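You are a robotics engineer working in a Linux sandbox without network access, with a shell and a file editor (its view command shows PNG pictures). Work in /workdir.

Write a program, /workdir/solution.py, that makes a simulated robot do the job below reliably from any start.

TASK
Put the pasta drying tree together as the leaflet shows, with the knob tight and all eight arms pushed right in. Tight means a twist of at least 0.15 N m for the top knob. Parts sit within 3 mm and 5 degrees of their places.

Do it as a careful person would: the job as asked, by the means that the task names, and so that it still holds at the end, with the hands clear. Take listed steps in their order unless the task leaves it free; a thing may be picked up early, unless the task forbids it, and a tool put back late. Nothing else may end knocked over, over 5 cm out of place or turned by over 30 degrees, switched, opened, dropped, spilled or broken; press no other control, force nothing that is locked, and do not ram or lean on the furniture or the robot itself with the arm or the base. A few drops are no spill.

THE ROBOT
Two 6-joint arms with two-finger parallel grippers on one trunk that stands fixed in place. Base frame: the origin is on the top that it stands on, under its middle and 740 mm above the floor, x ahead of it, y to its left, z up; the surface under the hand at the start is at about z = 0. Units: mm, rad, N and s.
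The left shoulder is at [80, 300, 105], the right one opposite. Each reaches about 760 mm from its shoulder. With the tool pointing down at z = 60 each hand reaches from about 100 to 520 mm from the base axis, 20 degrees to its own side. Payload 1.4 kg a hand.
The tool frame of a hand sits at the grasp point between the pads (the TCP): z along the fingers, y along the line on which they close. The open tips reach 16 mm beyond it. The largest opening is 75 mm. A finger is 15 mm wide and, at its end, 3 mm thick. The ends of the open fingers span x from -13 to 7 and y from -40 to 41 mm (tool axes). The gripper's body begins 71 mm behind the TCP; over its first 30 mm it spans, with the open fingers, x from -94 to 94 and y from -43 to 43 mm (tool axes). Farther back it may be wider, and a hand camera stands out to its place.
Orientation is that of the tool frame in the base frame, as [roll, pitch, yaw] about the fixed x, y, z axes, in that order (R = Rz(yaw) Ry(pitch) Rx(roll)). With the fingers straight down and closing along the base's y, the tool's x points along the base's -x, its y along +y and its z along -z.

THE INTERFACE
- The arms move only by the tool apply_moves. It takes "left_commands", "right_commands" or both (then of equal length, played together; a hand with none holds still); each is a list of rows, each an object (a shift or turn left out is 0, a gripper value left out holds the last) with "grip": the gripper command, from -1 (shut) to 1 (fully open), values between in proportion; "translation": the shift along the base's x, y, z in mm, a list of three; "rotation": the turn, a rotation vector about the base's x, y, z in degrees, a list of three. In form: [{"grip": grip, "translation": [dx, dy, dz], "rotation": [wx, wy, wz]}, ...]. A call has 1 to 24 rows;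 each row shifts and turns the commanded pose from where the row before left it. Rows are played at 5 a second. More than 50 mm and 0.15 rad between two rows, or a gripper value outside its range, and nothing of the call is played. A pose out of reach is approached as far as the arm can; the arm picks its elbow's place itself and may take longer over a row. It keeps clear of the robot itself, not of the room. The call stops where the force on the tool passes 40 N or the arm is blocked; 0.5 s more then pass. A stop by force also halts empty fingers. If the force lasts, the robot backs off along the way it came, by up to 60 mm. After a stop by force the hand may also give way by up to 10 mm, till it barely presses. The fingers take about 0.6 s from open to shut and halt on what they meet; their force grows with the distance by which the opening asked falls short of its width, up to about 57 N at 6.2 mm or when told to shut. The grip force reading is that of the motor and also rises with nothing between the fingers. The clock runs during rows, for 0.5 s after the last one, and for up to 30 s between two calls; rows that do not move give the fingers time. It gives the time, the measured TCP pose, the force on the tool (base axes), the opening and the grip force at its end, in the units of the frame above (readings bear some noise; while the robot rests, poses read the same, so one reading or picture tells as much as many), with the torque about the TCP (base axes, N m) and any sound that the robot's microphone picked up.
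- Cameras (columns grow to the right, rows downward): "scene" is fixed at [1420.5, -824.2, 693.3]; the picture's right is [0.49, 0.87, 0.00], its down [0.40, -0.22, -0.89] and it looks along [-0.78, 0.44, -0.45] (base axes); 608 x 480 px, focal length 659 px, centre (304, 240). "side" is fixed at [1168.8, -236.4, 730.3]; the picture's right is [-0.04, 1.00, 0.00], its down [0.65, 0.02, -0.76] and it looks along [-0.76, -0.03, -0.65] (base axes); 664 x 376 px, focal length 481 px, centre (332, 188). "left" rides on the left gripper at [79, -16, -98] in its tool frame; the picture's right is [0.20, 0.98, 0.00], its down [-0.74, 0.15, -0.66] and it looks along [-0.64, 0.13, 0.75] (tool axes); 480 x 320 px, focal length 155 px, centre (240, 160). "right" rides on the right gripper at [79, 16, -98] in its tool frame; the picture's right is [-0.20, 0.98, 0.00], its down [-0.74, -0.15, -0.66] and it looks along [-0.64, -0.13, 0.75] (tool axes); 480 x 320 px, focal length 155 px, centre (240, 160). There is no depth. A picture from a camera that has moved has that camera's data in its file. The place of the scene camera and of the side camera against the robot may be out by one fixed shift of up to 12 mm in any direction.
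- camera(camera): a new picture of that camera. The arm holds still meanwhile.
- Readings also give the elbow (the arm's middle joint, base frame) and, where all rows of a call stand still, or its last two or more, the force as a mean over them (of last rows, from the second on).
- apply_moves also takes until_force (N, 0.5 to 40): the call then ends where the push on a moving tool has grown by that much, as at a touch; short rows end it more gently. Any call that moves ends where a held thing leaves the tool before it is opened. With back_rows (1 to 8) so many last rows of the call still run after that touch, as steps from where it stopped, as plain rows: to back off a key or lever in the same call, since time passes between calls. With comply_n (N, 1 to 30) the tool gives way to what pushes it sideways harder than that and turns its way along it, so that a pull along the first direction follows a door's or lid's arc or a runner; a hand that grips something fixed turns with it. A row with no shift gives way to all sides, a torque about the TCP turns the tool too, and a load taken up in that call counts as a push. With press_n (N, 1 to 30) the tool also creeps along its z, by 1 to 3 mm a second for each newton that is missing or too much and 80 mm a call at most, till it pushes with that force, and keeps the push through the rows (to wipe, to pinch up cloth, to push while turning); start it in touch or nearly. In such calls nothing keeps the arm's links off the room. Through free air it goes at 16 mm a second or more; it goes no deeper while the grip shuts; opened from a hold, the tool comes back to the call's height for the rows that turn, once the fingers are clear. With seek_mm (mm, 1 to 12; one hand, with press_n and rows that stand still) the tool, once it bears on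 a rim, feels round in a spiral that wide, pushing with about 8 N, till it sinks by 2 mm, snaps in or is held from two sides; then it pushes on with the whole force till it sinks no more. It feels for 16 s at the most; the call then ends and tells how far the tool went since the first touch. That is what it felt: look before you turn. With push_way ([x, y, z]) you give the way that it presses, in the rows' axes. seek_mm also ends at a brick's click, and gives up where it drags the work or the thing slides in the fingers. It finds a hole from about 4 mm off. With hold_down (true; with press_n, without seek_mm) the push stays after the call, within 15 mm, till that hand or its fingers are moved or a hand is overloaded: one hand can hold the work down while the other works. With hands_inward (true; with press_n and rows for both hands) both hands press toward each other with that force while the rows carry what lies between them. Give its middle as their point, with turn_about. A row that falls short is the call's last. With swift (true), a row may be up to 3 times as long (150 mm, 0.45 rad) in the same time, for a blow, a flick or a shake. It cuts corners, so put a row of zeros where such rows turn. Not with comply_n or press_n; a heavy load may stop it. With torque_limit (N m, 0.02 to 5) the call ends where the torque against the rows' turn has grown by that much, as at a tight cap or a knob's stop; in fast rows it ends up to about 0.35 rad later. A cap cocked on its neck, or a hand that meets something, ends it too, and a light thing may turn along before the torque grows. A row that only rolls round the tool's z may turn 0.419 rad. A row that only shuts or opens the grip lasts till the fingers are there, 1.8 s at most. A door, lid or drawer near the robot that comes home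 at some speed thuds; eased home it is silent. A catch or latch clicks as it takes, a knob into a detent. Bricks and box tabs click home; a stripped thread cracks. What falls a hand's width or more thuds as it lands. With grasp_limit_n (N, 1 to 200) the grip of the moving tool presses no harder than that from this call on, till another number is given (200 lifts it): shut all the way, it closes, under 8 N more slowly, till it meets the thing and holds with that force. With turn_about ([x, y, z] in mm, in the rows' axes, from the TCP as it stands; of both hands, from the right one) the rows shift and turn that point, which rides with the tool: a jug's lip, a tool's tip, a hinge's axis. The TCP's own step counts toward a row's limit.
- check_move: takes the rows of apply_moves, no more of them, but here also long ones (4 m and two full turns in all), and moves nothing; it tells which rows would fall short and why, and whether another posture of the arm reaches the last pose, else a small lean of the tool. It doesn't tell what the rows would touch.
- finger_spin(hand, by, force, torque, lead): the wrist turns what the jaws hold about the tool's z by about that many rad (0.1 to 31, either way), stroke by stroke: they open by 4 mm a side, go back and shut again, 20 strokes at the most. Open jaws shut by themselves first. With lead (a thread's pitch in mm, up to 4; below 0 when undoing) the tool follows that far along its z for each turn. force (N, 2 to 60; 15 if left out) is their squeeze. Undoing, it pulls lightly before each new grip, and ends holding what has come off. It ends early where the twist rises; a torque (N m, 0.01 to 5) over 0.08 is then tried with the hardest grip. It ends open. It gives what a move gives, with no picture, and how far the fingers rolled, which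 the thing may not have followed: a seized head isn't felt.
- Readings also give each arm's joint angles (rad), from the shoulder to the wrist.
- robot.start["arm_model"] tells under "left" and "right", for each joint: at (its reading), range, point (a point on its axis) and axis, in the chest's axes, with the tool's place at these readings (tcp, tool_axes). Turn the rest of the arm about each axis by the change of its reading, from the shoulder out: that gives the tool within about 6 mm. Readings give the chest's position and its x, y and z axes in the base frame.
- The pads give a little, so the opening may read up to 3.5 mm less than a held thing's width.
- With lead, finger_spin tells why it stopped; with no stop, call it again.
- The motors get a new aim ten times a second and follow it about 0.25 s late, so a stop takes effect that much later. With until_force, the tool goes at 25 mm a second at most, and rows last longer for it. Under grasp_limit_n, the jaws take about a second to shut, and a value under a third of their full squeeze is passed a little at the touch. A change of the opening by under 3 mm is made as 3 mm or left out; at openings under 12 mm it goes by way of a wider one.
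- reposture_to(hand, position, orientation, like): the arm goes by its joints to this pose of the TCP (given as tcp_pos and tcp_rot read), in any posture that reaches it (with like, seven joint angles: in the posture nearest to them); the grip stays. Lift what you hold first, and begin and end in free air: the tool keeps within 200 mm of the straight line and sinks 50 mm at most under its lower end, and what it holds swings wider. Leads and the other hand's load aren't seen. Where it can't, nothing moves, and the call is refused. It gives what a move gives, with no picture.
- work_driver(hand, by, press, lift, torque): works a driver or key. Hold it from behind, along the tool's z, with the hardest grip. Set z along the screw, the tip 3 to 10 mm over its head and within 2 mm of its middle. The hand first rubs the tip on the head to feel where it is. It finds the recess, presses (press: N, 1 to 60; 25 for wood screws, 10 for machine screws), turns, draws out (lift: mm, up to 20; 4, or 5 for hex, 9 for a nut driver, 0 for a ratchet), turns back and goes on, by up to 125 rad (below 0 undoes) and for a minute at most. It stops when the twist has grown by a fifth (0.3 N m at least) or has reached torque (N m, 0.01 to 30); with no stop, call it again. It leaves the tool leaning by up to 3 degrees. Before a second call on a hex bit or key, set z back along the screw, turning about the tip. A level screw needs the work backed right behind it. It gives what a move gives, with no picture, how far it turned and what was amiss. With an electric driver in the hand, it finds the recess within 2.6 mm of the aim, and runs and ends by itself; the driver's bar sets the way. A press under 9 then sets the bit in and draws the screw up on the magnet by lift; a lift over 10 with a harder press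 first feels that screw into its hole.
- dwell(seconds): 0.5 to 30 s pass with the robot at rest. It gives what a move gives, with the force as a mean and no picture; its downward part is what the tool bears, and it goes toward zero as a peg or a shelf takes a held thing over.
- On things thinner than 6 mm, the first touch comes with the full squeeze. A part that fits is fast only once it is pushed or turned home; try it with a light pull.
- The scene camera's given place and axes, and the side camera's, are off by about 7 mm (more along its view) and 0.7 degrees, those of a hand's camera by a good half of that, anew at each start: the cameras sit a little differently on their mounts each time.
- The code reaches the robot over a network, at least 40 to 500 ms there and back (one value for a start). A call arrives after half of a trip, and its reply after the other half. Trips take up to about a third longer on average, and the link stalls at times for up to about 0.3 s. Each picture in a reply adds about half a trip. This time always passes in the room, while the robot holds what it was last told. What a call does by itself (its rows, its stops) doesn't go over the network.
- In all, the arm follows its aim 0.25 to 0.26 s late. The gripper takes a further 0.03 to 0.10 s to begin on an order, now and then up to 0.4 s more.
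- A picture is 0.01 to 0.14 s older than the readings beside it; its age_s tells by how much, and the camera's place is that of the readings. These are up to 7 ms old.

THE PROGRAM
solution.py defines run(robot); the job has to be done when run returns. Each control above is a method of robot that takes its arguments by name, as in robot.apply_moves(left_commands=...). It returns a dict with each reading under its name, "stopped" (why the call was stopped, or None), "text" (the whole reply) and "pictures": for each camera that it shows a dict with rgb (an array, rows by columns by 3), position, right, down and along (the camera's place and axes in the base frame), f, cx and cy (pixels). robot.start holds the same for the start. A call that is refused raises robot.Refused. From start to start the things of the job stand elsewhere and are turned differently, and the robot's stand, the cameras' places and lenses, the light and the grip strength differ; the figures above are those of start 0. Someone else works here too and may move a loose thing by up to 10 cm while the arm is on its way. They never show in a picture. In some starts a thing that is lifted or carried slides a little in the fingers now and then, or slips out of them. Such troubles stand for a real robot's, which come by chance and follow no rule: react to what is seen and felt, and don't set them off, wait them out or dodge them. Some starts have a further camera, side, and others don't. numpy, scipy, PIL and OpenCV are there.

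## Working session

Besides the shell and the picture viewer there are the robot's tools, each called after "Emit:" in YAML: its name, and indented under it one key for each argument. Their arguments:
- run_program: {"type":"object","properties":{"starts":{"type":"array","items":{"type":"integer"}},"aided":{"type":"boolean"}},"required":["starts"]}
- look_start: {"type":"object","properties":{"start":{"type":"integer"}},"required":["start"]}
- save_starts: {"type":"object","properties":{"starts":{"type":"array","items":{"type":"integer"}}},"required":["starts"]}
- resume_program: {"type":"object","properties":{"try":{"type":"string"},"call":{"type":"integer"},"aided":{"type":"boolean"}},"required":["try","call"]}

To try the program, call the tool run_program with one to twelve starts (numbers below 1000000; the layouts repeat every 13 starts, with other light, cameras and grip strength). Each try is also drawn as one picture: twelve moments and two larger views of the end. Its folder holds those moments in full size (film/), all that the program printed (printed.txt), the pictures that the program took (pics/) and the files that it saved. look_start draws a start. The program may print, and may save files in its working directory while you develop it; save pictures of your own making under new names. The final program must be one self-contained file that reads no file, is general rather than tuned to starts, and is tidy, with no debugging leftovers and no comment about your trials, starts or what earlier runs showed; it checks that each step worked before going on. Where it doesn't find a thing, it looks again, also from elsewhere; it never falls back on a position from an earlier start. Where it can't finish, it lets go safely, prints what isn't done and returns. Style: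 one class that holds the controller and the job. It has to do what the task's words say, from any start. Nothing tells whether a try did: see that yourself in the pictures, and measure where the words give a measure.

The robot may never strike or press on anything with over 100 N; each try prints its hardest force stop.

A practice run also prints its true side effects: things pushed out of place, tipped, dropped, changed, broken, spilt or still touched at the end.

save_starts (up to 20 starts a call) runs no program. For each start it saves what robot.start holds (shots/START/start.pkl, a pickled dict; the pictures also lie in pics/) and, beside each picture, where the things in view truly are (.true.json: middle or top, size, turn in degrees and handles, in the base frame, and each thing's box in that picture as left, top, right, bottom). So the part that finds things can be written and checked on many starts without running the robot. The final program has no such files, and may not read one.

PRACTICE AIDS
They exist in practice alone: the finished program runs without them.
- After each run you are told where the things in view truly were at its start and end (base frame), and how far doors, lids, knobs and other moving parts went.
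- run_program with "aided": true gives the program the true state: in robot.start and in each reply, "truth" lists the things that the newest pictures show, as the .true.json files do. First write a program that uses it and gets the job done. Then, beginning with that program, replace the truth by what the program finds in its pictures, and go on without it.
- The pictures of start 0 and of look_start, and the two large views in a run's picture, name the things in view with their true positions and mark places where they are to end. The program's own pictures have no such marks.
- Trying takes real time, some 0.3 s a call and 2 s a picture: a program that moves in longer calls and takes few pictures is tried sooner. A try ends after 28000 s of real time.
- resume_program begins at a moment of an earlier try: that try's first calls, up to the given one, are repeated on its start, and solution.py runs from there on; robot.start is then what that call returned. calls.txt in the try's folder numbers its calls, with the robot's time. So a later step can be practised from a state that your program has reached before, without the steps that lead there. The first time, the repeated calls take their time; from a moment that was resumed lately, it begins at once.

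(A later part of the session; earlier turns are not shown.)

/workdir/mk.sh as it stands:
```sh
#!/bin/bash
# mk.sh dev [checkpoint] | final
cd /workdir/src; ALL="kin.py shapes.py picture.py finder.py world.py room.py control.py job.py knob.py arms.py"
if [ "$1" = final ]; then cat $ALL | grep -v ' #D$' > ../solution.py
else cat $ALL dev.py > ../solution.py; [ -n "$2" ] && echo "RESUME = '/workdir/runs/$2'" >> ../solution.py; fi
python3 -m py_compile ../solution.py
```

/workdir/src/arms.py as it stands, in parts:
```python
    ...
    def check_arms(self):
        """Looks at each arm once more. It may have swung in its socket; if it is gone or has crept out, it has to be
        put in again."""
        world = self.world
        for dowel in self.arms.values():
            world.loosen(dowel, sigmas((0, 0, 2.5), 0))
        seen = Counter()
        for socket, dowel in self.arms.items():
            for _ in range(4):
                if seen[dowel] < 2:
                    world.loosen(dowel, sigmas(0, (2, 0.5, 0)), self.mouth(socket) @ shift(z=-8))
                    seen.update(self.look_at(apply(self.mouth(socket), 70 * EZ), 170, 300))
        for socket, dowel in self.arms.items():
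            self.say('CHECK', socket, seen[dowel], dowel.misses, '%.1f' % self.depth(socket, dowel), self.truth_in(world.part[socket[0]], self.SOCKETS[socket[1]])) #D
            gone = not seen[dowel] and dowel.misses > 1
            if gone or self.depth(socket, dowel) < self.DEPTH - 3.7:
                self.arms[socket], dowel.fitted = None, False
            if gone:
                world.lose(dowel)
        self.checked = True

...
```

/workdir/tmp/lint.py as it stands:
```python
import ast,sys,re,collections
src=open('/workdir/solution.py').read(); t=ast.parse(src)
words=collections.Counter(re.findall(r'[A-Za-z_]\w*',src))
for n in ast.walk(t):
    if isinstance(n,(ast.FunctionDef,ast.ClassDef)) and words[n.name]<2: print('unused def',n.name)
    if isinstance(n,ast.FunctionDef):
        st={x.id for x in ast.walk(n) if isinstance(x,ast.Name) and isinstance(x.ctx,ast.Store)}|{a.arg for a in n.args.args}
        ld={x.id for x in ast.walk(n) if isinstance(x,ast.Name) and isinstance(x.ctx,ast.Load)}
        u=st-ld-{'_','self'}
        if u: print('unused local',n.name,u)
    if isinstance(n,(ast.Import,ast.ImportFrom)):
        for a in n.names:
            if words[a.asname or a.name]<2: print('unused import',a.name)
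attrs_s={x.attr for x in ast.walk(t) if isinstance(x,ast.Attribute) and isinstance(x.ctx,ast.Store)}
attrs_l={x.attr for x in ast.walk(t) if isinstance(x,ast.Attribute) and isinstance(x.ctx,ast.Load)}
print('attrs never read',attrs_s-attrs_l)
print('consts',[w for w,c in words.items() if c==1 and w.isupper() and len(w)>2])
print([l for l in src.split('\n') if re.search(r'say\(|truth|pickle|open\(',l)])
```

```bash
cd /workdir && sed -i 's/self.DEPTH - 3.7/self.DEPTH - 4.5/' src/arms.py && ./mk.sh final && python3 tmp/lint.py; awk 'length>120' solution.py; wc solution.py; (python3 tmp/fake.py 4 > tmp/fake_out.txt 2>&1 &) ; sed -n 1,470p solution.py
```

```text
attrs never read set()
consts ['CV_32F', 'INTER_LINEAR', 'BORDER_REPLICATE', 'MORPH_OPEN']
[]
  2608  16242 134893 solution.py
"""Puts a pasta drying tree together with two arms.

A Kalman filter holds the places of all parts together with the errors of the arms and cameras, and
is corrected by matching the parts' edges in every picture. Grasps, viewpoints and paths are chosen
by trying many of them against a model of the room. Lengths are in mm, angles in rad, forces in N.
"""
import re
from collections import Counter, deque, namedtuple
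from contextlib import suppress
from functools import lru_cache, partial

import cv2
import numpy as np
from scipy import ndimage
from scipy.optimize import linear_sum_assignment
from scipy.sparse.csgraph import dijkstra
from scipy.spatial import ConvexHull
from scipy.spatial.transform import Rotation

EX, EY, EZ = np.eye(3)
DEG = np.pi / 180
HANDS = ('left', 'right')
OTHER = {'left': 'right', 'right': 'left'}


# ---------------------------------------------------------------- poses (4 x 4, alone or in stacks)

def dot(a, b):
    return np.einsum('...i,...i', a, b)


def norm(v):
    return np.sqrt(dot(v, v))


def unit(v):
    v = np.asarray(v, float)
    return v / (norm(v)[..., None] + 1e-12)


def wrap(a, period=2 * np.pi):
    return (a + period / 2) % period - period / 2


def pose(R=np.eye(3), p=(0, 0, 0)):
    R, p = np.asarray(R), np.asarray(p)
    T = np.zeros(np.broadcast_shapes(R.shape[:-2], p.shape[:-1]) + (4, 4))
    T[..., :3, :3], T[..., :3, 3], T[..., 3, 3] = R, p, 1
    return T


def shift(x=0.0, y=0.0, z=0.0):
    return pose(p=np.stack(np.broadcast_arrays(x, y, z), -1))


def plane_turn(i, j, angle):
    T = np.tile(np.eye(4), np.shape(angle) + (1, 1))
    T[..., i, i] = T[..., j, j] = np.cos(angle)
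    T[..., j, i], T[..., i, j] = np.sin(angle), -np.sin(angle)
    return T


def rx(angle):
    return plane_turn(1, 2, angle)


def ry(angle):
    return plane_turn(2, 0, angle)


def rz(angle):
    return plane_turn(0, 1, angle)


def inv(T):
    R = np.swapaxes(T[..., :3, :3], -1, -2)
    return pose(R, -(R @ T[..., :3, 3:])[..., 0])


def apply(T, points):
    return np.asarray(points, float) @ T[:3, :3].T + T[:3, 3]


def rotvec(T):
    return Rotation.from_matrix(T[..., :3, :3]).as_rotvec()


def twist(x):
    """The pose of a small move: a shift and a rotation vector."""
    return pose(Rotation.from_rotvec(x[..., 3:]).as_matrix(), x[..., :3])


def untwist(T):
    return np.concatenate([T[..., :3, 3], rotvec(T)], -1)


def adjoint(T):
    """Takes a small move from T's own frame to the outer one."""
    A = np.zeros((6, 6))
    A[:3, :3] = A[3:, 3:] = T[:3, :3]
    A[:3, 3:] = np.cross(T[:3, 3], T[:3, :3].T).T
    return A


def sigmas(shifts, degrees):
    return np.r_[np.broadcast_to(shifts, 3), np.broadcast_to(degrees, 3) * DEG]


def scatter(sigma, frame=np.eye(4)):
    """The covariance of an unknown small move that is given in the axes of a frame."""
    A = adjoint(frame)
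    return A @ np.diag(sigma ** 2) @ A.T


def moved(T, by):
    """T shifted along the outer axes."""
    return pose(T[..., :3, :3], T[..., :3, 3] + by)


def blend(A, B, share):
    """The poses these shares of the way from A to B."""
    return A @ twist(np.multiply.outer(share, untwist(inv(A) @ B)))


def gap(A, B):
    """Distance and angle between poses."""
    c = (np.sum(A[..., :3, :3] * B[..., :3, :3], (-1, -2)) - 1) / 2
    return norm(A[..., :3, 3] - B[..., :3, 3]), np.arccos(np.clip(c, -1, 1))


def grid(*values):
    """All combinations of the values, as one flat array for each."""
    return [g.ravel() for g in np.meshgrid(*values, indexing='ij')]


def circle(n):
    return np.arange(n) * 2 * np.pi / n


# ---------------------------------------------------------------- the arms

# Joints: azimuth, shoulder, elbow, wrist pitch, wrist yaw, roll.
BASE = {'left': np.array([60.0, 300.0, 0.0]), 'right': np.array([60.0, -300.0, 0.0])}
LINKS = np.array([(0, 0, 0), (20, 0, 105), (0, 0, 264), (-60, 0, 245), (0, 0, 74), (0, 0, 0)], float)
AXES = (2, 1, 1, 1, 0, 2)
TOOL = np.array([44.0, 0.0, 166.3])
Q_LOW = np.array([-2.58, -1.0, 0.30, -1.535, -1.53, -2.059])
Q_HIGH = np.array([2.58, 2.05, 3.05, 1.535, 1.53, 2.059])
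STIFFNESS = 1000 * np.array([80, 80, 80, 10, 10, 10.0])
FRICTION, LOAD_FRICTION = np.array([0.32, 0.53, 0.75, 0.7, 0.65, 0.55]), np.array([0, 7, 6, 33, 33, 0]) / 1e5
SAG = np.array([0, -0.2, -0.2, 0, 0, 0]) * DEG
MASSES = ((1, 1.4, (0, 0, 132)), (2, 1.0, (-30, 0, 122)), (3, 0.45, (0, 0, 37)), (4, 0.4, (0, 0, 0)),
          (5, 0.7, (9, 0, 71)))


def chain(hand, q, links=LINKS):
    """The frames of the six joints, and of the tool."""
    q = np.asarray(q)
    frames = [pose(p=BASE[hand])]
    for i, axis in enumerate(AXES):
        step = (rx, ry, rz)[axis](q[..., i])
        step[..., :3, 3] = links[i]
        frames.append(frames[-1] @ step)
    return frames[1:] + [frames[-1] @ pose(p=TOOL)]


def fk(hand, q):
    return chain(hand, q)[-1]


def ik(hand, T):
    """Joint angles for tool poses. Limits aren't applied; too far a pose gives a straight elbow."""
    R = T[..., :3, :3]
    wrist = T[..., :3, 3] - R @ TOOL - BASE[hand]
    azimuth = np.arctan2(wrist[..., 1], wrist[..., 0])
    L = rz(-azimuth)[..., :3, :3] @ R
    pitch = np.arctan2(L[..., 0, 2], L[..., 2, 2]) % (2 * np.pi)
    r = norm(wrist[..., :2]) - LINKS[1, 0] - LINKS[4, 2] * np.sin(pitch)
    z = wrist[..., 2] - LINKS[1, 2] - LINKS[4, 2] * np.cos(pitch)
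    upper, fore = norm(LINKS[2:4])
    bend = np.arccos(np.clip((r * r + z * z - upper ** 2 - fore ** 2) / (2 * upper * fore), -1, 1))
    shoulder = np.arctan2(r, z) - np.arctan2(fore * np.sin(bend), upper + fore * np.cos(bend))
    elbow = bend - np.arctan2(LINKS[3, 0], LINKS[3, 2])
    return np.stack([azimuth, shoulder, elbow, wrap(pitch - shoulder - elbow),
                     np.arcsin(np.clip(-L[..., 1, 2], -1, 1)), np.arctan2(L[..., 1, 0], L[..., 1, 1])], -1)


def leeway(q):
    """How far the joints are from their nearest limit."""
    return np.minimum(q - Q_LOW, Q_HIGH - q).min(-1)


def screws(frames):
    """The small move, in the base frame, that each joint makes per rad."""
    axes = np.array([F[:3, a] for F, a in zip(frames, AXES)])
    return np.vstack([np.cross([F[:3, 3] for F in frames[:6]], axes).T, axes.T])


def torques(frames, point, force, joints=6):
    """What a force at a point asks of the joints, in N mm."""
    return np.r_[force, np.cross(point, force)] @ screws(frames) * (np.arange(6) < joints)


def weight_torques(frames):
    return sum(torques(frames, apply(frames[i], at), -9.81 * mass * EZ, i + 1) for i, mass, at in MASSES)


def friction(hand, q):
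    """How far each joint stays behind its command."""
    return (FRICTION + LOAD_FRICTION * np.abs(weight_torques(chain(hand, q)))) * DEG


def read_pose(reply, hand):
    return pose(Rotation.from_euler('xyz', reply[hand + '_tcp_rot']).as_matrix(), reply[hand + '_tcp_pos'])


# The arm as balls (x, y, z, radius), for a finger and by the frame that carries them.
FINGER_BALLS = np.array([(x, r, z, r) for z, r, xs in (
    (14.5, 1.6, (-5, 0.5, 5.5)), (6, 2.2, (-13, -4, 5)), (-4, 3, (-21, -8, 4)), (-15, 4.2, (-31, -14, 3)),
    (-27, 6.5, (-38, -19, 1)), (-40, 9, (-49, -25, -2)), (-56, 12, (-60, -32, -5)),
    (-64, 11, (-82,))) for x in xs])
HAND_BALLS = np.array([(x, y, -82, 15) for x in (-80, -44, -14) for y in (-35, -12, 12, 35)]
                      + [(-44, 0, z, 33) for z in (-105, -135, -165)]
                      + [(5, 4, -140, 12), (27, 8, -132, 12), (48, 12, -124, 12), (66, 15, -116, 12),
                         (85, 18, -106, 20)], float)
LINK_BALLS = {1: np.array([(0, 0, z, 50) for z in (20, 80, 140, 200, 264)], float),
              2: np.array([(-45, -30, 20, 54), (-45, 30, 20, 54), (-48, 0, 70, 55), (-52, 0, 115, 54),
                           (-56, 0, 160, 53), (-59, 0, 205, 52), (-60, 0, 245, 48)], float),
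              3: np.array([(0, 0, 35, 40), (-35, 0, 74, 38), (-72, 0, 74, 38)], float)}

# The trunk with its pole, and an arm's base, as capsules (one end, other end, radius).
TRUNK = (((0, 0, 35), (0, 0, 37), 56), ((0, 0, 62), (0, 0, 82), 40), ((27, 0, 22), (-211, 0, 699), 26))
PLINTH = (((0, 0, 21), (5, 0, 100), 57), ((0, -72, 45), (0, 72, 45), 47))
SHOULDER = (((0, 0, 48), (31, 0, 100), 45), ((-10, 0, 25), (-63, 0, 247), 56))
STAND_BALLS = np.array([(0, 0, 25, 45), (0, 0, 68, 45)] + [(25 - 0.34 * z, 0, z, 28) for z in range(100, 700, 25)]
                       + [(60, y, z, 55) for y in (-300, 300) for z in (20, 70)], float)


def carry(T, balls):
    """Where balls are that these poses carry."""
    return balls[:, :3] @ np.swapaxes(T[..., :3, :3], -1, -2) + T[..., None, :3, 3]


def hand_balls(hand, opening):
    finger = FINGER_BALLS + [0, opening / 2, 0, 0]
    return np.vstack([finger, finger * [1, -1, 1, 1], HAND_BALLS * [1, 1 if hand == 'right' else -1, 1, 1]])


def arm_balls(frames, carried):
    """The centres and radii of an arm's balls, beginning with those that the tool carries."""
    groups = [(frames[6], carried)] + [(frames[i], balls) for i, balls in LINK_BALLS.items()]
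    return np.concatenate([carry(*group) for group in groups], -2), np.concatenate([b[:, 3] for _, b in groups])


def to_segment(points, a, b):
    """Distance from points (stack, n, 3) to segments (stack, 3)."""
    run, offset = (b - a)[..., None, :], points - a[..., None, :]
    along, length = (offset @ np.swapaxes(run, -1, -2))[..., 0], dot(run, run)
    share = np.clip(along / length, 0, 1)
    return np.sqrt(np.abs(dot(offset, offset) - share * (2 * along - share * length)))


def distances(a, b):
    """Distances between two sets of points."""
    return np.sqrt(np.abs(dot(a, a)[..., None] + dot(b, b) - 2 * a @ b.T))


def box_corners(boxes):
    return (boxes[:, None, 0] + boxes[:, None, 1] * np.transpose(grid(*[(-1, 1)] * 3))).reshape(-1, 3)


def to_boxes(points, boxes):
    """Signed distance from points to the nearest of some boxes in their own axes."""
    nearest = np.inf
    for middle, half in boxes:
        x, y, z = (np.abs(points[..., i] - middle[i]) - half[i] for i in range(3))
        outside = np.sqrt(np.maximum(x, 0) ** 2 + np.maximum(y, 0) ** 2 + np.maximum(z, 0) ** 2)
        nearest = np.minimum(nearest, outside + np.minimum(np.maximum(np.maximum(x, y), z), 0))
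    return nearest


# ---------------------------------------------------------------- models of the parts

class Shape:
    """A thing's model in its own frame: edges to match, solids that hide, boxes and balls that collide."""

    STEP = 2.0

    def __init__(self, colour, weight=0.0, symmetries=np.eye(4)[None]):
        self.colour, self.weight, self.symmetries = colour, weight, symmetries
        self.solids, self.cones, self.edges, self.boxes, self.balls = [], [], [], [], []
        self.rests, self.grasps, self.creases = [], [], True

    def solid(self, lo, hi, cuts=()):
        """A box, cut by further planes (normal, offset)."""
        planes = [(*n, d) for n, d in zip(np.vstack([np.eye(3), -np.eye(3)]), [*hi, *(-np.array(lo, float))])]
        self.solids.append(np.array(planes + [(*unit(n), d / norm(n)) for n, d in cuts]))

    def block(self, lo, hi):
        """A box that collides, filled with balls for when it is carried."""
        lo, hi = np.array(lo, float), np.array(hi, float)
        self.boxes.append([(lo + hi) / 2, (hi - lo) / 2])
        r = min(hi - lo) / 2
        counts = np.ceil((hi - lo - 2 * r) / (1.5 * r)).astype(int) + 1
        self.balls += [(*p, r) for p in zip(*grid(*[np.linspace(a + r, b - r, n) for a, b, n in zip(lo, hi, counts)]))]

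    def edge(self, a, b, n1, n2):
        a, b = np.array(a, float), np.array(b, float)
        n = max(1, int(norm(b - a) / self.STEP + 0.37))
        self.edges += [[a + s * (b - a), (b - a) / n, unit(n1), unit(n2)] for s in (np.arange(n) + 0.5) / n]

    def square(self, T, half, hole=False):
        """The rim of a square face, or of a square hole, that looks along T's z axis."""
        for side in T @ rz(circle(4)):
            self.edge(*apply(side, [(half, -half, 0), (half, half, 0)]), T[:3, 2], side[:3, 0] * (-1 if hole else 1))

    def bar(self, half, z0, z1, ends=(True, True)):
        """A square bar along z."""
        self.solid((-half, -half, z0), (half, half, z1))
        self.block((-half, -half, z0), (half, half, z1))
        for T in rz(circle(4)):
            self.edge(*apply(T, [(half, half, z0), (half, half, z1)]), T[:3, 0], T[:3, 1])
        for end, T in zip(ends, (shift(z=z0) @ rx(np.pi), shift(z=z1))):
            if end:
                self.square(T, half)

    def rim(self, T, radius, n1, n2):
        """A circle about T's z axis; the normals beside it are given as (outward, along z)."""
        n = int(2 * np.pi * radius / self.STEP) // 4 * 4 + 4
        for R in (T @ rz(circle(n)))[:, :3, :3]:
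            self.edges.append([T[:3, 3] + radius * R[:, 0], R[:, 1] * 2 * np.pi * radius / n,
                               R @ unit([n1[0], 0, n1[1]]), R @ unit([n2[0], 0, n2[1]])])

    def turned(self, profile):
        """A turned body, given by (radius, z) from bottom to top."""
        steps = list(zip(profile, profile[1:]))
        normals = [(0, -1)] + [(b[1] - a[1], a[0] - b[0]) for a, b in steps] + [(0, 1)]
        for (r, z), n1, n2 in zip(profile, normals, normals[1:]):
            self.rim(shift(z=z), r, n1, n2)
        for (r0, z0), (r1, z1) in steps:
            self.cones.append((r0, z0, r1, z1))
            slope, r = (r0 - r1) / (z1 - z0), max(r0, r1)
            self.solid((-r, -r, z0), (r, r, z1),
                       [((np.cos(a), np.sin(a), slope), 0.97 * r0 + slope * z0) for a in circle(10)])
        r = max(r for r, _ in profile)
        self.block((-r, -r, profile[0][1]), (r, r, profile[-1][1]))

    def pinch(self, width, places, frame=np.eye(4), depths=(5, 0, -4, -8), angles=range(0, 360, 5), skew=0):
        """Grasps that close along the frame's y axis, coming from angles round it. A place is (point, cost). If the
        fingers come askew, they turn the part square as they close."""
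        for point, extra in places:
            for angle, depth in zip(*grid(angles, depths)):
                T, square = pose(p=point) @ rz(np.array([skew, 0])) @ frame @ ry(angle * DEG) @ shift(z=depth)
                self.grasps.append((T, width, extra + max(0, -depth) ** 2 / 40 + 30 * abs(skew), inv(T) @ square))

    def leaves_room(self, grasp):
        balls = hand_balls('right', grasp[1] + 16)
        return np.min(to_boxes(apply(grasp[0], balls[:, :3]), self.boxes) - balls[:, 3]) > 3

    def finish(self):
        self.edges = np.reshape(self.edges, (-1, 4, 3))
        self.boxes, self.balls = np.reshape(self.boxes, (-1, 2, 3)), np.reshape(self.balls, (-1, 4))
        size = max(len(s) for s in self.solids)
        self.planes = np.array([np.vstack([s] + [s[:1]] * (size - len(s))) for s in self.solids])
        points = np.vstack([self.edges[:, 0], self.balls[:, :3]])
        self.middle = (points.min(0) + points.max(0)) / 2
        ends = [self.edges[:, 0] + k * self.edges[:, 1] for k in (0.5, -0.5)]
        ends = np.vstack(ends) if len(self.edges) else box_corners(self.boxes)
        self.corners = ends[ConvexHull(ends.round(1)).vertices]
        self.radius = norm(points - self.middle).max() + (10 if self.creases else 70)
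        self.grasps = [np.array(column) for column in zip(*filter(self.leaves_room, self.grasps))]
        self.rests = [moved(T, -apply(T, self.middle) * [1, 1, 0] - apply(T, points)[:, 2].min() * EZ)
                      for T in self.rests]
        return self

    def contours(self, eye):
        """Edge points that face the eye: place, step along the edge, and the outward way (zero at a crease)."""
        P, D, N1, N2 = self.edges.transpose(1, 0, 2)
        view = unit(eye - P)
        f1, f2 = np.sum(N1 * view, 1), np.sum(N2 * view, 1)
        front, back = np.maximum(f1, f2), np.minimum(f1, f2)
        sharp = (np.sum(N1 * N2, 1) < 0.6) & self.creases
        keep = (front > 0) & ((back < 0) | (sharp & (back > 0.12)))
        found = [(P[keep], D[keep], ((N1 + N2) * (back < 0)[:, None])[keep])]
        for r0, z0, r1, z1 in self.cones:
            c = (r0 + (r1 - r0) / (z1 - z0) * (eye[2] - z0)) / max(norm(eye[:2]), 1e-6)
            if abs(c) < 1:
                n = max(1, int((z1 - z0) / self.STEP + 0.37))
                share = ((np.arange(n) + 0.5) / n)[:, None]
                for a in np.arctan2(eye[1], eye[0]) + np.arccos(c) * np.array([1, -1]):
                    out = np.array([np.cos(a), np.sin(a), 0])
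                    start, run = r0 * out + z0 * EZ, (r1 - r0) * out + (z1 - z0) * EZ
                    found.append((start + share * run, np.tile(run / n, (n, 1)), np.tile(out, (n, 1))))
        return [np.vstack(part) for part in zip(*found)]

    def contains(self, points, grow=0.0):
        return np.all(np.tensordot(points, self.planes[..., :3], (1, 2)) < self.planes[..., 3] + grow, 2).any(1)

    def probes(self, rng):
        """Some points inside the shape, and some on its edges, measured from its middle."""
        points = rng.uniform(self.corners.min(0), self.corners.max(0), (400, 3))
        return points[self.contains(points)][:90] - self.middle, rng.choice(self.edges[:, 0], 80) - self.middle

    def hides(self, eye, points, grow=-0.3):
        """Which of the points lie behind or inside this shape, seen from the eye."""
        hidden = np.zeros(len(points), bool)
        near = to_segment(self.middle[None], eye[None], points)[:, 0] < self.radius + max(grow, 0)
        if near.any():
            normals = self.planes[..., :3]
            rate = np.tensordot(points[near] - eye, normals, (1, 2))
            t = (self.planes[..., 3] + grow - normals @ eye) / np.where(np.abs(rate) < 1e-9, 1e-9, rate)
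            enter = np.where(rate < 0, t, 0).max(2).clip(0)
            leave = np.where(rate >= 0, t, 1).min(2).clip(None, 1)
            hidden[near] = (enter < leave).any(1)
        return hidden


class Group:
    """Shapes in fixed poses that lie on the table together and are matched as one."""

    colour, rests = 'wood', [np.eye(4)]

    def __init__(self, members):
        self.members = members
        corners = np.vstack([apply(T, shape.corners) for shape, T in members])
        self.corners = corners[ConvexHull(corners.round()).vertices]
        self.middle = (corners.min(0) + corners.max(0)) / 2

    def contours(self, eye):
        found = []
        for shape, T in self.members:
            P, D, out = shape.contours(apply(inv(T), eye))
            found.append((apply(T, P), D @ T[:3, :3].T, out @ T[:3, :3].T))
        return [np.vstack(part) for part in zip(*found)]

    def hides(self, eye, points):
        return np.any([shape.hides(apply(inv(T), eye), apply(inv(T), points)) for shape, T in self.members], 0)


SIDES = [np.eye(4), rx(np.pi / 2), rx(np.pi), rx(-np.pi / 2)]


def foot_shape(upper):
    s = Shape('pale', 1.3, rz(circle(2)))
    notch, flat, toe, hole = 20.5, 44, 16, 10.4
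    z0, z1 = (15, 30) if upper else (0, 15)
    half = [(notch, 15), (notch, 0), (120, 0), (120, toe), (flat, 30)] if upper else \
        [(120, 0), (120, toe), (flat, 30), (notch, 30), (notch, 15)]
    side = np.array(half + [(-x, z) for x, z in half[::-1]], float)
    runs = np.roll(side, -1, 0) - side
    normals = np.stack([runs[:, 1], 0 * runs[:, 0], -runs[:, 0]], 1)
    for i, (x, z) in enumerate(side):
        s.edge((x, -20, z), (x, 20, z), normals[i - 1], normals[i])
        for y in (-20, 20):
            s.edge((x, y, z), (x + runs[i, 0], y, z + runs[i, 1]), normals[i], (0, y, 0))
    s.square(shift(z=z1), hole, hole=True)
    s.square(shift(z=z0) @ rx(np.pi), hole, hole=True)
    slope = (30 - toe) / (120 - flat)
    for k in (1, -1):
        s.solid((-120, -20, 0), (120, 20, 30), [((-k, 0, 0), -notch), ((k * slope, 0, 1), 30 + slope * flat)])
        s.solid((-flat, -20, z0), (flat, 20, z1), [((-k, 0, 0), -hole)])
        s.solid((-flat, -20, z0), (flat, 20, z1), [((0, -k, 0), -hole)])
    s.block((-75, -20, 0), (75, 20, 30))
    s.block((-120, -20, 0), (120, 20, 24))
    s.pinch(40, [((x, 0, 16), abs(x) / 30) for x in (-62, -48, -36, 36, 48, 62)])
    s.rests = SIDES
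    return s.finish()


def post_shape():
```

```bash
cd /workdir && sed -n 471,960p solution.py
```

```text
    s = Shape('pale', 1.0, rz(circle(4)))
    s.bar(10, 0, 28, (True, False))
    s.bar(14, 28, 208)
    s.bar(6.9, 208, 290, (False, True))
    s.turned([(3, 290), (3, 300)])
    s.pinch(28, [((0, 0, z), abs(z - 130) / 40) for z in (80, 105, 130, 155, 180)])
    s.rests = SIDES[1:2]
    return s.finish()


def hub_shape(colour, turn):
    """A hub in the frame of its faces; its square hole is turned against them."""
    s = Shape(colour, 0.5, np.vstack([rz(circle(4)), shift(z=26) @ rx(np.pi) @ rz(circle(4))]))
    s.bar(29, 0, 26)
    s.solids.clear()
    for T in rz(circle(4)):
        s.solid((-29, -29, 0), (29, 29, 26), [(-(rz(turn) @ T)[:3, 0], -7.3)])
        s.rim(T @ shift(28.3, 0, 13) @ ry(np.pi / 2), 6.5, (0, 1), (-1, 0))
    s.square(shift(z=26) @ rz(turn), 7.3, hole=True)
    s.square(rx(np.pi) @ rz(turn), 7.3, hole=True)
    s.pinch(58, [((x, 0, 13), abs(x) / 20) for x in (-14, 0, 14)])
    brink = [((x, 0, z), 4 + 0.7 * (z - x - 38)) for x in (-20, -23) for z in (18, 21, 24)]
    for skew in (0, -0.1, 0.1, -0.18, 0.18):
        s.pinch(58, brink, depths=(-12,), angles=range(120, 141, 2), skew=skew)
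    s.pinch(26, [((-14, 0, 13), 1.0)], rx(np.pi / 2))
    s.rests = SIDES[:2]
    return s.finish()


def collar_shape():
    s = Shape('pale', 0.15, np.vstack([rz(circle(24)), shift(z=30) @ rx(np.pi) @ rz(circle(24))]))
    s.turned([(17.9, 0), (17.9, 30)])
    s.rim(shift(z=30), 10.2, (0, 1), (-1, 0))
    s.rim(shift(z=0), 10.2, (0, -1), (-1, 0))
    s.pinch(36, [((0, 0, 15), 0.0)])
    s.rests = SIDES[:2]
    return s.finish()


def knob_shape():
    s = Shape('dark', 0.2, rz(circle(24)))
    s.turned([(13.7, 0), (13.7, 11.5), (16.8, 17), (16.8, 27), (9, 35)])
    s.pinch(34, [((0, 0, 22), 0.0)])
    for lean in (0.29, -0.29):
        s.pinch(35, [((0, 0, 22), 7.0)], rx(lean), depths=(-3, -7, -11), angles=range(120, 241, 4))
    s.rests = [np.eye(4), rx(np.pi), rx(np.pi / 2 - 0.18)]
    return s.finish()


def dowel_shape():
    s = Shape('pale', 0.12, np.vstack([rz(circle(24)), rx(np.pi) @ rz(circle(24))]))
    s.turned([(5, -85), (6, -83), (6, 83), (5, 85)])
    s.pinch(12, [((0, 0, z), abs(z) / 25) for z in (-25, 0, 25)], depths=(0, -4, -8, -12))
    s.rests = SIDES[1:2]
    return s.finish()


def rack_shape():
    """The rest that four dowels lie on, side by side along x."""
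    s = Shape('pale')
    for lo, hi in (((-64, -56, 0), (64, -44, 17)), ((-64, 44, 0), (64, 56, 17)), ((-12, -44, 0), (12, 44, 5))):
        s.solid(lo, hi)
        s.block(lo, hi)
    return s.finish()


@lru_cache(maxsize=8)
def fingers_shape(opening):
    """Both fingers in the tool's frame. Only their silhouettes are matched."""
    s = Shape('robot')
    s.creases = False
    sections = ((-5.8, 8.1, 1.5, 14), (-27.3, 9.1, 6, -15.3), (-45.8, 10.4, 16.7, -44), (-62, 11, 24, -66))
    for side in (1, -1):
        ends = np.array([[(x0, 0, z), (x1, 0, z), (x1, y, z), (x0, y, z)] for x0, x1, y, z in sections])
        ends = (ends + [0, opening / 2, 0]) * [1, side, 1]
        for a, b in zip(ends[:2], ends[1:]):
            faces = side * np.cross(np.roll(b, -1, 0) - b, a - b)
            for i in range(4):
                s.edge(a[i], b[i], faces[i - 1], faces[i])
        for a, b in ((ends[0] + 2 * EZ, ends[1]), (ends[1], ends[3])):
            s.solids.append(ConvexHull(np.vstack([a, b])).equations * [1, 1, 1, -1])
    s.solid((-85, -55, -100), (12, 55, -52))
    return s.finish()


# ---------------------------------------------------------------- pictures

def ramp(value, zero, one):
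    return np.clip((value - zero) / (one - zero), 0, 1)


class Picture:
    """A camera picture with its pinhole model; the pose has x right, y down and z along the view."""

    WAYS = 8

    def __init__(self, shot):
        self.image = cv2.GaussianBlur(np.asarray(shot['rgb'], np.float32), (0, 0), 0.6)
        self.f = shot['f']
        self.centre = np.array([shot['cx'] - 0.5, shot['cy'] - 0.5])
        self.size = np.array(self.image.shape[1::-1])
        u, _, vt = np.linalg.svd(np.stack([shot['right'], shot['down'], shot['along']], 1))
        self.pose = pose(u @ vt, shot['position'])
        red, green, blue = np.log(self.image + 4).transpose(2, 0, 1)
        self.tones = np.stack([red - green, blue - green, green], -1)
        self.gain = 1 / np.clip(cv2.blur(self.image.mean(2), (5, 5)) / 80, 0.35, 1)
        across, down = (cv2.Sobel(self.image, cv2.CV_32F, i, 1 - i) * self.gain[..., None] / 8 for i in (1, 0))
        xx, xy, yy = (np.sum(a * b, 2) for a, b in ((across, across), (across, down), (down, down)))
        steps = [np.sqrt(np.abs(np.cos(a) ** 2 * xx + np.sin(2 * a) * xy + np.sin(a) ** 2 * yy), dtype=np.float32)
                 for a in circle(self.WAYS) / 2]
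        self.edges = np.array([cv2.GaussianBlur(ramp(step - steps[i - self.WAYS // 2], 1.0, 9.0), (0, 0), 1.0)
                               for i, step in enumerate(steps)])
        self.colours = {}

    def classify(self, table):
        """Tells wood, table and robot apart, given the table's tones in this camera. What is burnt out to white may
        be pale wood."""
        red, blue, light = (self.tones - np.float32(table)).transpose(2, 0, 1)
        burnt = ramp(self.image[..., 0], 238, 248)
        wood = np.maximum(burnt * ramp(blue, 0.09, 0.03), ramp(red - 0.7 * blue, 0.2, 0.34) * ramp(red, 0.1, 0.2))
        self.colours = {'wood': wood, 'pale': np.maximum(burnt, wood * ramp(light, -2.6, -2.1)),
                        'dark': np.maximum(wood * ramp(light, 0.2, -0.1), ramp(light, -0.9, -1.3)),
                        'robot': ramp(light, 0.0, -0.4) * ramp(red, 0.42, 0.32),
                        'table': ramp(np.hypot(red, 0.8 * blue), 0.11, 0.07) * ramp(light, -1.3, -1.0)}

    def project(self, points):
        return self.centre + self.f * points[..., :2] / np.maximum(points[..., 2:], 1e-3)

    def inside(self, pixels, border=2):
        return np.all((pixels >= border) & (pixels <= self.size - 1 - border), -1)

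    def sample(self, image, pixels):
        pixels = np.ascontiguousarray(pixels, np.float32)
        return cv2.remap(image, pixels, None, cv2.INTER_LINEAR, borderMode=cv2.BORDER_REPLICATE)

    def covered(self, hidden, step):
        """The pixels behind which points are hidden, tried in steps of some pixels."""
        coarse = np.stack(np.meshgrid(*[np.arange(0, n, step) for n in self.size]), -1)
        rays = unit(np.concatenate([coarse - self.centre, np.full(coarse.shape[:2] + (1,), self.f)], -1))
        mask = hidden(3000 * rays.reshape(-1, 3)).reshape(coarse.shape[:2])
        return cv2.resize(np.uint8(mask), None, fx=step, fy=step)[:self.size[1], :self.size[0]] > 0

    def on_plane(self, camera, height=0.0):
        """Where each pixel's ray meets a level plane; far away if it doesn't."""
        flat = (np.stack(np.meshgrid(*map(np.arange, self.size)), -1) - self.centre) / self.f
        rays = flat @ camera[:3, :2].T + camera[:3, 2]
        return camera[:2, 3] + rays[..., :2] * (camera[2, 3] - height) / np.maximum(-rays[..., 2:], 1e-3)


class Outline:
    """The edges that a shape shows in a picture, and their fit to that picture."""

    def __init__(self, picture, shape, X, hidden):
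        """X is the shape's pose in the camera's frame; hidden tells which points there other things cover."""
        self.picture, self.shape = picture, shape
        eye = inv(X)[:3, 3]
        P, D, out = shape.contours(eye)
        seen = apply(X, P)
        pixels = picture.project(seen)
        length = norm(picture.project(apply(X, P + D)) - pixels)
        keep = np.flatnonzero((seen[:, 2] > 20) & picture.inside(pixels, 4) & (length > 0.05))
        spacing = max(1.5, length[keep].sum() / 260)
        keep = keep[np.diff(np.cumsum(length[keep]) // spacing, prepend=-1) > 0]
        keep = keep[~shape.hides(eye, P[keep])]
        keep = keep[~hidden(seen[keep])]
        self.points, self.steps, self.outward = P[keep], D[keep], out[keep]
        self.lengths = np.maximum(length[keep], spacing)
        self.outer = self.outward.any(1)
        self.length = self.lengths.sum()

    def at(self, X):
        """Pixels, outward normals, and how the pixels follow a small move of the shape."""
        picture, seen = self.picture, apply(X, self.points)
        pixels = picture.project(seen)
        lens = np.concatenate([np.tile(picture.f * np.eye(2), (len(seen), 1, 1)),
                               (picture.centre - pixels)[..., None]], 2) @ X[:3, :3] / seen[:, 2, None, None]
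        normals = unit(np.einsum('nij,nj->ni', lens, self.steps))[:, ::-1] * [1, -1]
        normals[np.einsum('ni,nij,nj->n', normals, lens, self.outward) < 0] *= -1
        return pixels, normals, np.concatenate([lens, np.cross(self.points[:, None], lens)], 2)

    def spread(self, X, cov):
        """The ways in which the pose is unsure (columns, one sigma each), and the pixels that each amounts to."""
        _, normals, flow = self.at(X)
        rows = np.einsum('ni,nij->nj', normals, flow)
        root = np.linalg.cholesky(cov + 1e-12 * np.eye(6))
        sizes, ways = np.linalg.eigh(root.T @ rows.T @ rows @ root / len(rows))
        return root @ ways, np.sqrt(sizes.clip(0))

    def guesses(self, X, cov, rng):
        """The few poses within the uncertainty at which the outline lies best on edges."""
        ways, sizes = self.spread(X, cov)
        if sizes[-1] < 0.7:
            return [X]
        picture, some = self.picture, slice(None, None, 1 + len(self.points) // 70)
        pixels, normals, flow = (a[some] for a in self.at(X))
        draws = 1.3 * rng.standard_normal((int(min(9000, 3 * np.prod(1 + 3 * sizes))), 6)) * (sizes > 0.35)
        draws[0] = 0
        shifted = pixels + (draws @ (flow @ ways).reshape(-1, 6).T).reshape(len(draws), -1, 2)
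        u, v = np.clip(np.rint(shifted).astype(np.int32), 0, picture.size - 1).transpose(2, 0, 1)
        way = np.rint(np.arctan2(normals[:, 1], normals[:, 0]) / np.pi * picture.WAYS).astype(int) % picture.WAYS
        colour = picture.sample(picture.colours[self.shape.colour], shifted - 1.5 * normals * self.outer[some, None])
        score = np.mean((0.25 + picture.edges[way, v, u]) * colour, 1) - 0.004 * np.sum(draws ** 2, 1)
        found = []
        for _ in range(3):
            best = draws[score.argmax()]
            found.append(X @ twist(ways @ best))
            score[norm((draws - best) * sizes) < 2.5] = -1
            if score.max() < 0:
                break
        return found

    def offsets(self, pixels, normals, reach):
        """How far along its normal each point finds an edge, and how clear that edge is."""
        picture, along = self.picture, np.arange(-reach - 1, reach + 1.1, 0.5)
        profile = picture.sample(picture.image, pixels[:, None] + along[:, None] * normals[:, None])
        step = norm(profile[:, 2:] - profile[:, :-2]) * picture.sample(picture.gain, pixels[:, None])
        peaks = (step[:, 1:-1] >= step[:, :-2]) & (step[:, 1:-1] > step[:, 2:])
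        score = np.minimum(step[:, 1:-1], 30) * peaks * np.exp(-0.5 * (along[2:-2] / reach) ** 2)
        i, j = np.arange(len(score)), score.argmax(1)
        a, b, c = step[i, j], step[i, j + 1], step[i, j + 2]
        offset = along[j + 2] + np.clip(0.25 * (a - c) / np.minimum(a - 2 * b + c, -1e-6), -0.5, 0.5)
        inner = pixels + (offset - np.outer((1.5, 3), self.outer))[..., None] * normals
        colour = picture.sample(picture.colours[self.shape.colour], inner).max(0)
        return offset, ramp(score[i, j], 4, 14) * ramp(colour, 0.1, 0.5)

    def refine(self, X, prior, cov, reaches):
        """Draws the pose onto the edges. Gives it, the share of edges found, and what they tell of prior's error."""
        stiffness = np.linalg.inv(cov + 1e-12 * np.eye(6))
        for reach in reaches:
            pixels, normals, flow = self.at(X)
            offset, clear = self.offsets(pixels, normals, reach)
            rows, so_far, x = np.einsum('ni,nij->nj', normals, flow), untwist(inv(prior) @ X), np.zeros(6)
            for _ in range(3):
                weight = clear * np.minimum(self.lengths, 3) / (1 + ((offset - rows @ x) * 2.5 / reach) ** 2) ** 2
                information, pull = rows.T @ (rows * weight[:, None]), rows.T @ (weight * offset)
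                x = np.linalg.solve(information + stiffness, pull - stiffness @ so_far)
            X = X @ twist(x)
        worth = self.lengths * np.where(self.outer, 1, 0.35)
        share = np.sum(worth * ramp(clear, 0, 0.5) * ramp(np.abs(offset - rows @ x), 1.2, 0.6)) / worth.sum()
        return X, share, information, information @ so_far + pull


def match(picture, shape, X, cov, hidden, rng, outline=None):
    """Fits a shape whose pose in the camera's frame is about X. Gives what refine gives and the edges' length."""
    outline = outline or Outline(picture, shape, X, hidden)
    if outline.length < 20:
        return None
    fits = [outline.refine(guess, X, cov, (3, 2)) for guess in outline.guesses(X, cov, rng)]
    best = max(fits, key=lambda fit: fit[1])[0]
    if gap(best, X)[0] > 0.7 or gap(best, X)[1] > DEG:
        outline = Outline(picture, shape, best, hidden)
    return (*outline.refine(best, X, cov, (2, 1.5, 1.5)), outline.length) if outline.length >= 20 else None


# ---------------------------------------------------------------- finding things that lie on the table

def hull(pixels):
    return cv2.convexHull(np.float32(pixels))


def centroid(polygon):
    moments = cv2.moments(polygon)
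    return np.array([moments['m10'], moments['m01']]) / max(moments['m00'], 1e-6)


def overlap(a, b):
    """The share of their union that two convex polygons have in common."""
    common = cv2.intersectConvexConvex(a, b)[0]
    return common / (cv2.contourArea(a) + cv2.contourArea(b) - common)


class Finder:
    """Tells what the patches of wood in one picture are, and how they lie."""

    ANYWHERE = sigmas((40, 40, 0.3), (0.2, 0.2, 5))

    def __init__(self, picture, camera, doubt, hidden):
        """doubt is the covariance of the camera's pose; hidden tells which points in its frame are covered."""
        self.picture, self.camera, self.doubt, self.hidden = picture, camera, doubt, hidden

    def ground(self, pixels, height):
        rays = (pixels - self.picture.centre) / self.picture.f @ self.camera[:3, :2].T + self.camera[:3, 2]
        return self.camera[:3, 3] + rays * (self.camera[2, 3] - height) / np.maximum(-rays[..., 2:], 1e-3)

    def silhouette(self, shape, X):
        return hull(self.picture.project(apply(X, shape.corners)))

    def patches(self, known):
        """The outlines and colours of the patches of wood on the table, less the known (shape, pose) pairs."""
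        picture = self.picture
        taken = np.zeros(picture.size[::-1], np.uint8)
        for shape, T in known:
            X = inv(self.camera) @ T
            if apply(X, shape.corners)[:, 2].min() > 5:
                cv2.fillConvexPoly(taken, np.int32(self.silhouette(shape, X).round()), 1)
        taken = cv2.dilate(taken, np.ones((5, 5))) > 0
        wood = cv2.morphologyEx(np.uint8(picture.colours['wood'] > 0.5), cv2.MORPH_CLOSE, np.ones((2, 2)))
        count, labels, boxes, centres = cv2.connectedComponentsWithStats(np.uint8((wood > 0) & ~taken))
        for label in range(1, count):
            far = norm(self.ground(centres[label], 15) - self.camera[:3, 3])
            if boxes[label, 4] < max(45, (18 * picture.f / far) ** 2) or far > 5 * picture.f:
                continue
            patch = np.uint8(labels == label)
            ring = (cv2.dilate(patch, np.ones((11, 11))) > cv2.dilate(patch, np.ones((5, 5)))) & ~taken
            table = ring & (picture.colours['table'] > 0.5)
            if table.sum() > 0.4 * ring.sum():
                light = picture.tones[..., 2]
                yield hull(np.argwhere(patch)[:, ::-1]), np.percentile(light[patch > 0], 80) - np.median(light[table])

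    def guesses(self, outline, shape, rest):
        """The two poses in which a shape that rests this way would cover a patch best: (overlap, pose)."""
        centre, back, middle = centroid(outline), inv(self.camera), apply(rest, shape.middle)
        corners = cv2.boxPoints(cv2.minAreaRect(np.float32(self.ground(outline[:, 0], 15)[:, :2])))
        yaws = rz(np.arctan2(*(corners[1] - corners[0])[::-1]) + circle(24))
        fits = []
        for T in moved(yaws @ moved(rest, -middle), self.ground(centre, middle[2])):
            drawn = self.silhouette(shape, back @ T)
            if 0.4 < cv2.contourArea(drawn) / (cv2.contourArea(outline) + 1) < 2.2:
                aside = centre - centroid(drawn)
                fits.append((overlap(np.float32(drawn + aside), outline),
                             moved(T, self.ground(centre + aside, middle[2]) - self.ground(centre, middle[2]))))
        return sorted(fits, key=lambda fit: -fit[0])[:2]

    def leeway(self, shape, T):
        """How far a guessed pose may be off, as a covariance in the shape's frame."""
        middle = apply(T, shape.middle)
        sight = middle - self.camera[:3, 3]
        level, view = inv(T) @ pose(p=middle), adjoint(inv(T))
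        cov = view @ self.doubt @ view.T + scatter(self.ANYWHERE, level)
        across = np.linalg.svd(sight[None])[2][1:] @ adjoint(inv(level))[:3]
        noise = (1.5 + 1.5 * norm(sight) / self.picture.f) ** 2 * np.eye(2)
        return cov - cov @ across.T @ np.linalg.solve(across @ cov @ across.T + noise, across @ cov)

    def identify(self, outline, tone, kinds, rng):
        """Which of the named shapes a patch is: (name, guessed pose, fit); None unless one is clearly the best."""
        guesses = [(cover, name, i, T) for name, shape in kinds.items()
                   if (tone < -0.2 if shape.colour == 'dark' else tone > -0.35)
                   for i, rest in enumerate(shape.rests) for cover, T in self.guesses(outline, shape, rest)]
        enough = max([0.55] + [guess[0] - 0.17 for guess in guesses])
        scores, verdicts = {None: 0.67}, {}
        for cover, name, i, T in guesses:
            shape = kinds[name]
            fit = cover > enough and match(self.picture, shape, inv(self.camera) @ T, self.leeway(shape, T),
                                           self.hidden, rng)
            if fit:
                score = fit[1] - 0.5 * (1 - overlap(self.silhouette(shape, fit[0]), outline)) + 0.04 * (i == 0)
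                if score > scores.get((name, i), 0):
                    scores[name, i], verdicts[name, i] = score, (name, T, fit)
        best, *others = sorted(scores, key=scores.get, reverse=True)
        return verdicts[best] if best and scores[best] - scores[others[0]] > 0.05 else None

    def signs(self, colour, inside_table):
        """For each pixel: how much it speaks for a stray part of a colour, and how well it lies on the edge of one."""
        picture, colours = self.picture, self.picture.colours
        stray = cv2.dilate(np.uint8(picture.covered(self.hidden, 2)), np.ones((3, 3))) == 0
        over = inside_table(picture.on_plane(self.camera)) > 20
        wood = colours[colour] * over * (0.35 + 0.65 * stray)
        edge = picture.edges.max(0) * cv2.dilate(colours[colour] * over, np.ones((3, 3)))
        return np.float32(np.dstack([wood - 2 * colours['table'] * stray, cv2.GaussianBlur(edge, (0, 0), 1)]))

    def read(self, signs, points):
        """The signs at which rows of points show."""
        seen = apply(inv(self.camera), points)
        pixels = self.picture.project(seen)
        shown = self.picture.inside(pixels) & (seen[..., 2] > 20)
        return self.picture.sample(signs, pixels.clip(-1, 1000)) * shown[..., None]


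class Litter:
    """What several pictures show of a stray part near a place, where it may lean on others in any attitude."""

    CELL, CELLS = 3.0, (160, 160, 38)

    def __init__(self, shape, finders, place, inside_table, scene, rng):
        self.shape, self.finders, self.rng = shape, finders, rng
        self.corner = place * [1, 1, 0] - [240, 240, 6]
        self.inner, self.rims = shape.probes(rng)
        spreads = np.sqrt(np.mean(self.rims ** 2, 0))
        self.reach = np.r_[np.sqrt(np.maximum(spreads / 12, 1)), 1 / np.sqrt(spreads @ spreads - spreads ** 2)]
        signs = [finder.signs(shape.colour, inside_table) for finder in finders]
        self.wood, self.edges = np.zeros((2,) + self.CELLS, np.float32)
        for i in range(self.CELLS[0]):
            slab = self.corner + self.CELL * (np.indices((1,) + self.CELLS[1:])[:, 0].transpose(1, 2, 0) + i * EX)
            mean = np.mean([finder.read(some, slab) for finder, some in zip(finders, signs)], 0)
            mean[slab[..., 2] < -1] = -2, 0
            for other, T in scene:
                near = norm(slab - apply(T, other.middle)) < other.radius
                near[near] = other.contains(apply(inv(T), slab[near]), -1.5)
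                mean[near] = -2, 0
            self.wood[i], self.edges[i] = mean.transpose(2, 0, 1)

    def mean(self, field, points, poses):
        cells = np.moveaxis((carry(poses, points) - self.corner) / self.CELL, -1, 0)
        return ndimage.map_coordinates(field, cells, order=1, mode='nearest').mean(-1)

    def fill(self, poses):
        """How well the part fills the stray wood, with its middle at these poses."""
        return self.mean(self.wood, np.vstack([self.inner, self.rims[:40]]), poses)

    def score(self, poses):
        return self.fill(poses) + 1.5 * self.mean(self.edges, self.rims, poses)

    def fullest(self, poses, count):
        fills = np.concatenate([self.fill(some) for some in np.array_split(poses, 10)])
        return poses[np.argsort(-fills)[:count]]

    def climb(self, poses, steps):
        """Betters the poses by random steps of these sizes; gives them with the best first."""
        for step in steps:
            moves = np.vstack([np.zeros(6), step * self.reach * self.rng.standard_normal((50, 6))])
            trials = poses[:, None] @ twist(moves)
            poses = trials[np.arange(len(poses)), self.score(trials).argmax(1)]
        return poses[np.argsort(-self.score(poses))]

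    def guesses(self):
        """Likely poses of the part's middle."""
        full = self.corner + self.CELL * np.argwhere(self.wood > 0.4)
        if not len(full):
            return []
        seeds = pose(Rotation.random(20000, self.rng).as_matrix(), self.rng.choice(full, 20000))
        poses = self.climb(self.fullest(seeds, 60), np.geomspace(9, 1.5, 12))
        turned = (poses[:20:4, None] @ pose(Rotation.create_group('O').as_matrix())).reshape(-1, 4, 4)
        return self.climb(np.vstack([poses[:20], self.fullest(turned, 60)]), np.geomspace(6, 0.6, 16))[:36:3]

    def judge(self, guess):
        """Draws a guess onto the edges in all the pictures. Gives its merit, which is 0 if it fails, and its pose."""
        centred = shift(*-self.shape.middle)
        cov = scatter(sigmas(2 * self.reach[:3], np.minimum(1.5 * self.reach[3:] / DEG, 6)), inv(centred))
        T, fill = guess @ centred, self.fill(guess)
        fits = [fit for finder in self.finders
                if (fit := match(finder.picture, self.shape, inv(finder.camera) @ T, cov, finder.hidden, self.rng))]
        if len(fits) < 2 or fill < 0.25:
            return 0, T
        share = np.average([fit[1] for fit in fits], weights=[fit[4] for fit in fits])
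        x = np.linalg.solve(sum(fit[2] for fit in fits) + np.linalg.inv(cov), sum(fit[3] for fit in fits))
        return (share + 0.5 * fill) * (share > 0.65), T @ twist(x)

    def find(self, rivals=()):
        """The pose in which the part lies; None if there is none that is clearly better than some rival poses."""
        enough = 0.1 + max((self.judge(T @ shift(*self.shape.middle))[0] for T in rivals), default=0)
        merit, T = max(map(self.judge, self.guesses()), key=lambda verdict: verdict[0], default=(0, None))
        return T if merit > enough else None


# ---------------------------------------------------------------- what is known of the world

class Body:
    """A part or a camera. Its pose is held relative to its parent: the table (None), a hand or another body."""

    def __init__(self, name, shape, T, parent, state):
        self.name, self.shape, self.pose, self.parent, self.state = name, shape, T, parent, state
        self.play = np.zeros((6, 6))
        self.found = self.fitted = self.strayed = self.haunts = False
        self.misses = 0

    @property
    def known(self):
        return self.found and self.misses < 2

    def stack(self):
        """The body and those that it rests on."""
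        return [self] + (self.parent.stack() if isinstance(self.parent, Body) else [])

    def root(self):
        return self.stack()[-1]


class World:
    """A Kalman filter over the errors of the arms, the cameras' mounts and the places of the parts."""

    # An arm's errors: its mount, and for each joint an offset, flex, play and an unforeseeable rest; link lengths.
    MOUNT, OFFSET, FLEX, PLAY, SLOP, LENGTHS = (slice(6 * i, 6 * i + 6) for i in range(6))
    SLOP_SIGMA = np.array([0.12, 0.08, 0.08, 0.12, 0.15, 0.2]) * DEG
    ARM_SIGMA = np.r_[sigmas(2.5, 0.25), np.array([1, 1.5, 1.5, 2, 2, 2]) * DEG, np.full(6, 1e-4 * DEG),
                      np.full(6, 0.15 * DEG), SLOP_SIGMA, np.full(6, 0.7)]

    def __init__(self, start, rng):
        self.rng = rng
        self.cov = np.diag(np.tile(self.ARM_SIGMA, 2) ** 2)
        stand = np.vstack([np.vstack([adjoint(pose(p=-BASE[hand])), np.zeros((30, 6))]) for hand in HANDS])
        self.cov += stand @ np.diag(sigmas(2, (0.8, 0.8, 0.1)) ** 2) @ stand.T
        self.errors = {hand: np.zeros(36) for hand in HANDS}
        self.joints = {hand: ik(hand, read_pose(start, hand)) for hand in HANDS}
        self.opening = {hand: start[hand + '_gripper_width'] for hand in HANDS}
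        self.bodies, self.cameras, self.mounts, self.hints = [], {}, {}, {}
        self.table_tones, self.calibrations = {}, dict.fromkeys(HANDS, 0)
        for name, shot in sorted(start['pictures'].items(), key=lambda item: item[0] in HANDS):
            T = Picture(shot).pose
            if name in HANDS:
                self.mounts[name] = inv(read_pose(start, name)) @ T
```

```bash
cd /workdir && grep -n -i -E 'truth|debug|pickle|open\(|\.say|events|earlier|trial|\brun[s]? [0-9]|start [0-9]|TODO:|print\(' solution.py; grep -n '^class ' solution.py; grep -n '#' solution.py | grep -v -- '-----' | cut -c1-170; sleep 100; cat tmp/fake_out.txt | tail -15
```

```text
881:            trials = poses[:, None] @ twist(moves)
882:            poses = trials[np.arange(len(poses)), self.score(trials).argmax(1)]
2603:        if todo:
2604:            print(f"Not done: {', '.join(name for name, _ in todo)}.", f'At the last try {failure}.' if failure else '')
284:class Shape:
418:class Group:
562:class Picture:
620:class Outline:
742:class Finder:
839:class Litter:
917:class Body:
938:class World:
1289:class Room:
1519:class Failure(Exception):
1523:class NoWay(Failure):
1532:class Assembler:
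142:# Joints: azimuth, shoulder, elbow, wrist pitch, wrist yaw, roll.
217:# The arm as balls (x, y, z, radius), for a finger and by the frame that carries them.
231:# The trunk with its pole, and an arm's base, as capsules (one end, other end, radius).
941:    # An arm's errors: its mount, and for each joint an offset, flex, play and an unforeseeable rest; link lengths.
1382:        # A glossy thing mirrors the table at its foot, and shows only higher up.
1527:# A part's seat is a pose in its base's frame. Coming from above, it meets the base at the height of the mouth when
1528:# it is still depth above that seat, and passes over the base from clear on. Seated, it can turn by play degrees.
1541:    ASIDE = np.array([0, 0, 1.5, -1.5, 1.2j, -1.2j, 3, -3])  # along and across the line of sight
2271:    TIGHT, DRAG = 0.25, 0.10  # N m: the twist aimed for, and the least that the wrists' friction adds to its reading
2392:    SOCKETS = rz(circle(4)) @ shift(29, 0, 13) @ ry(np.pi / 2)  # at the mouth, with z outward and x downward
```

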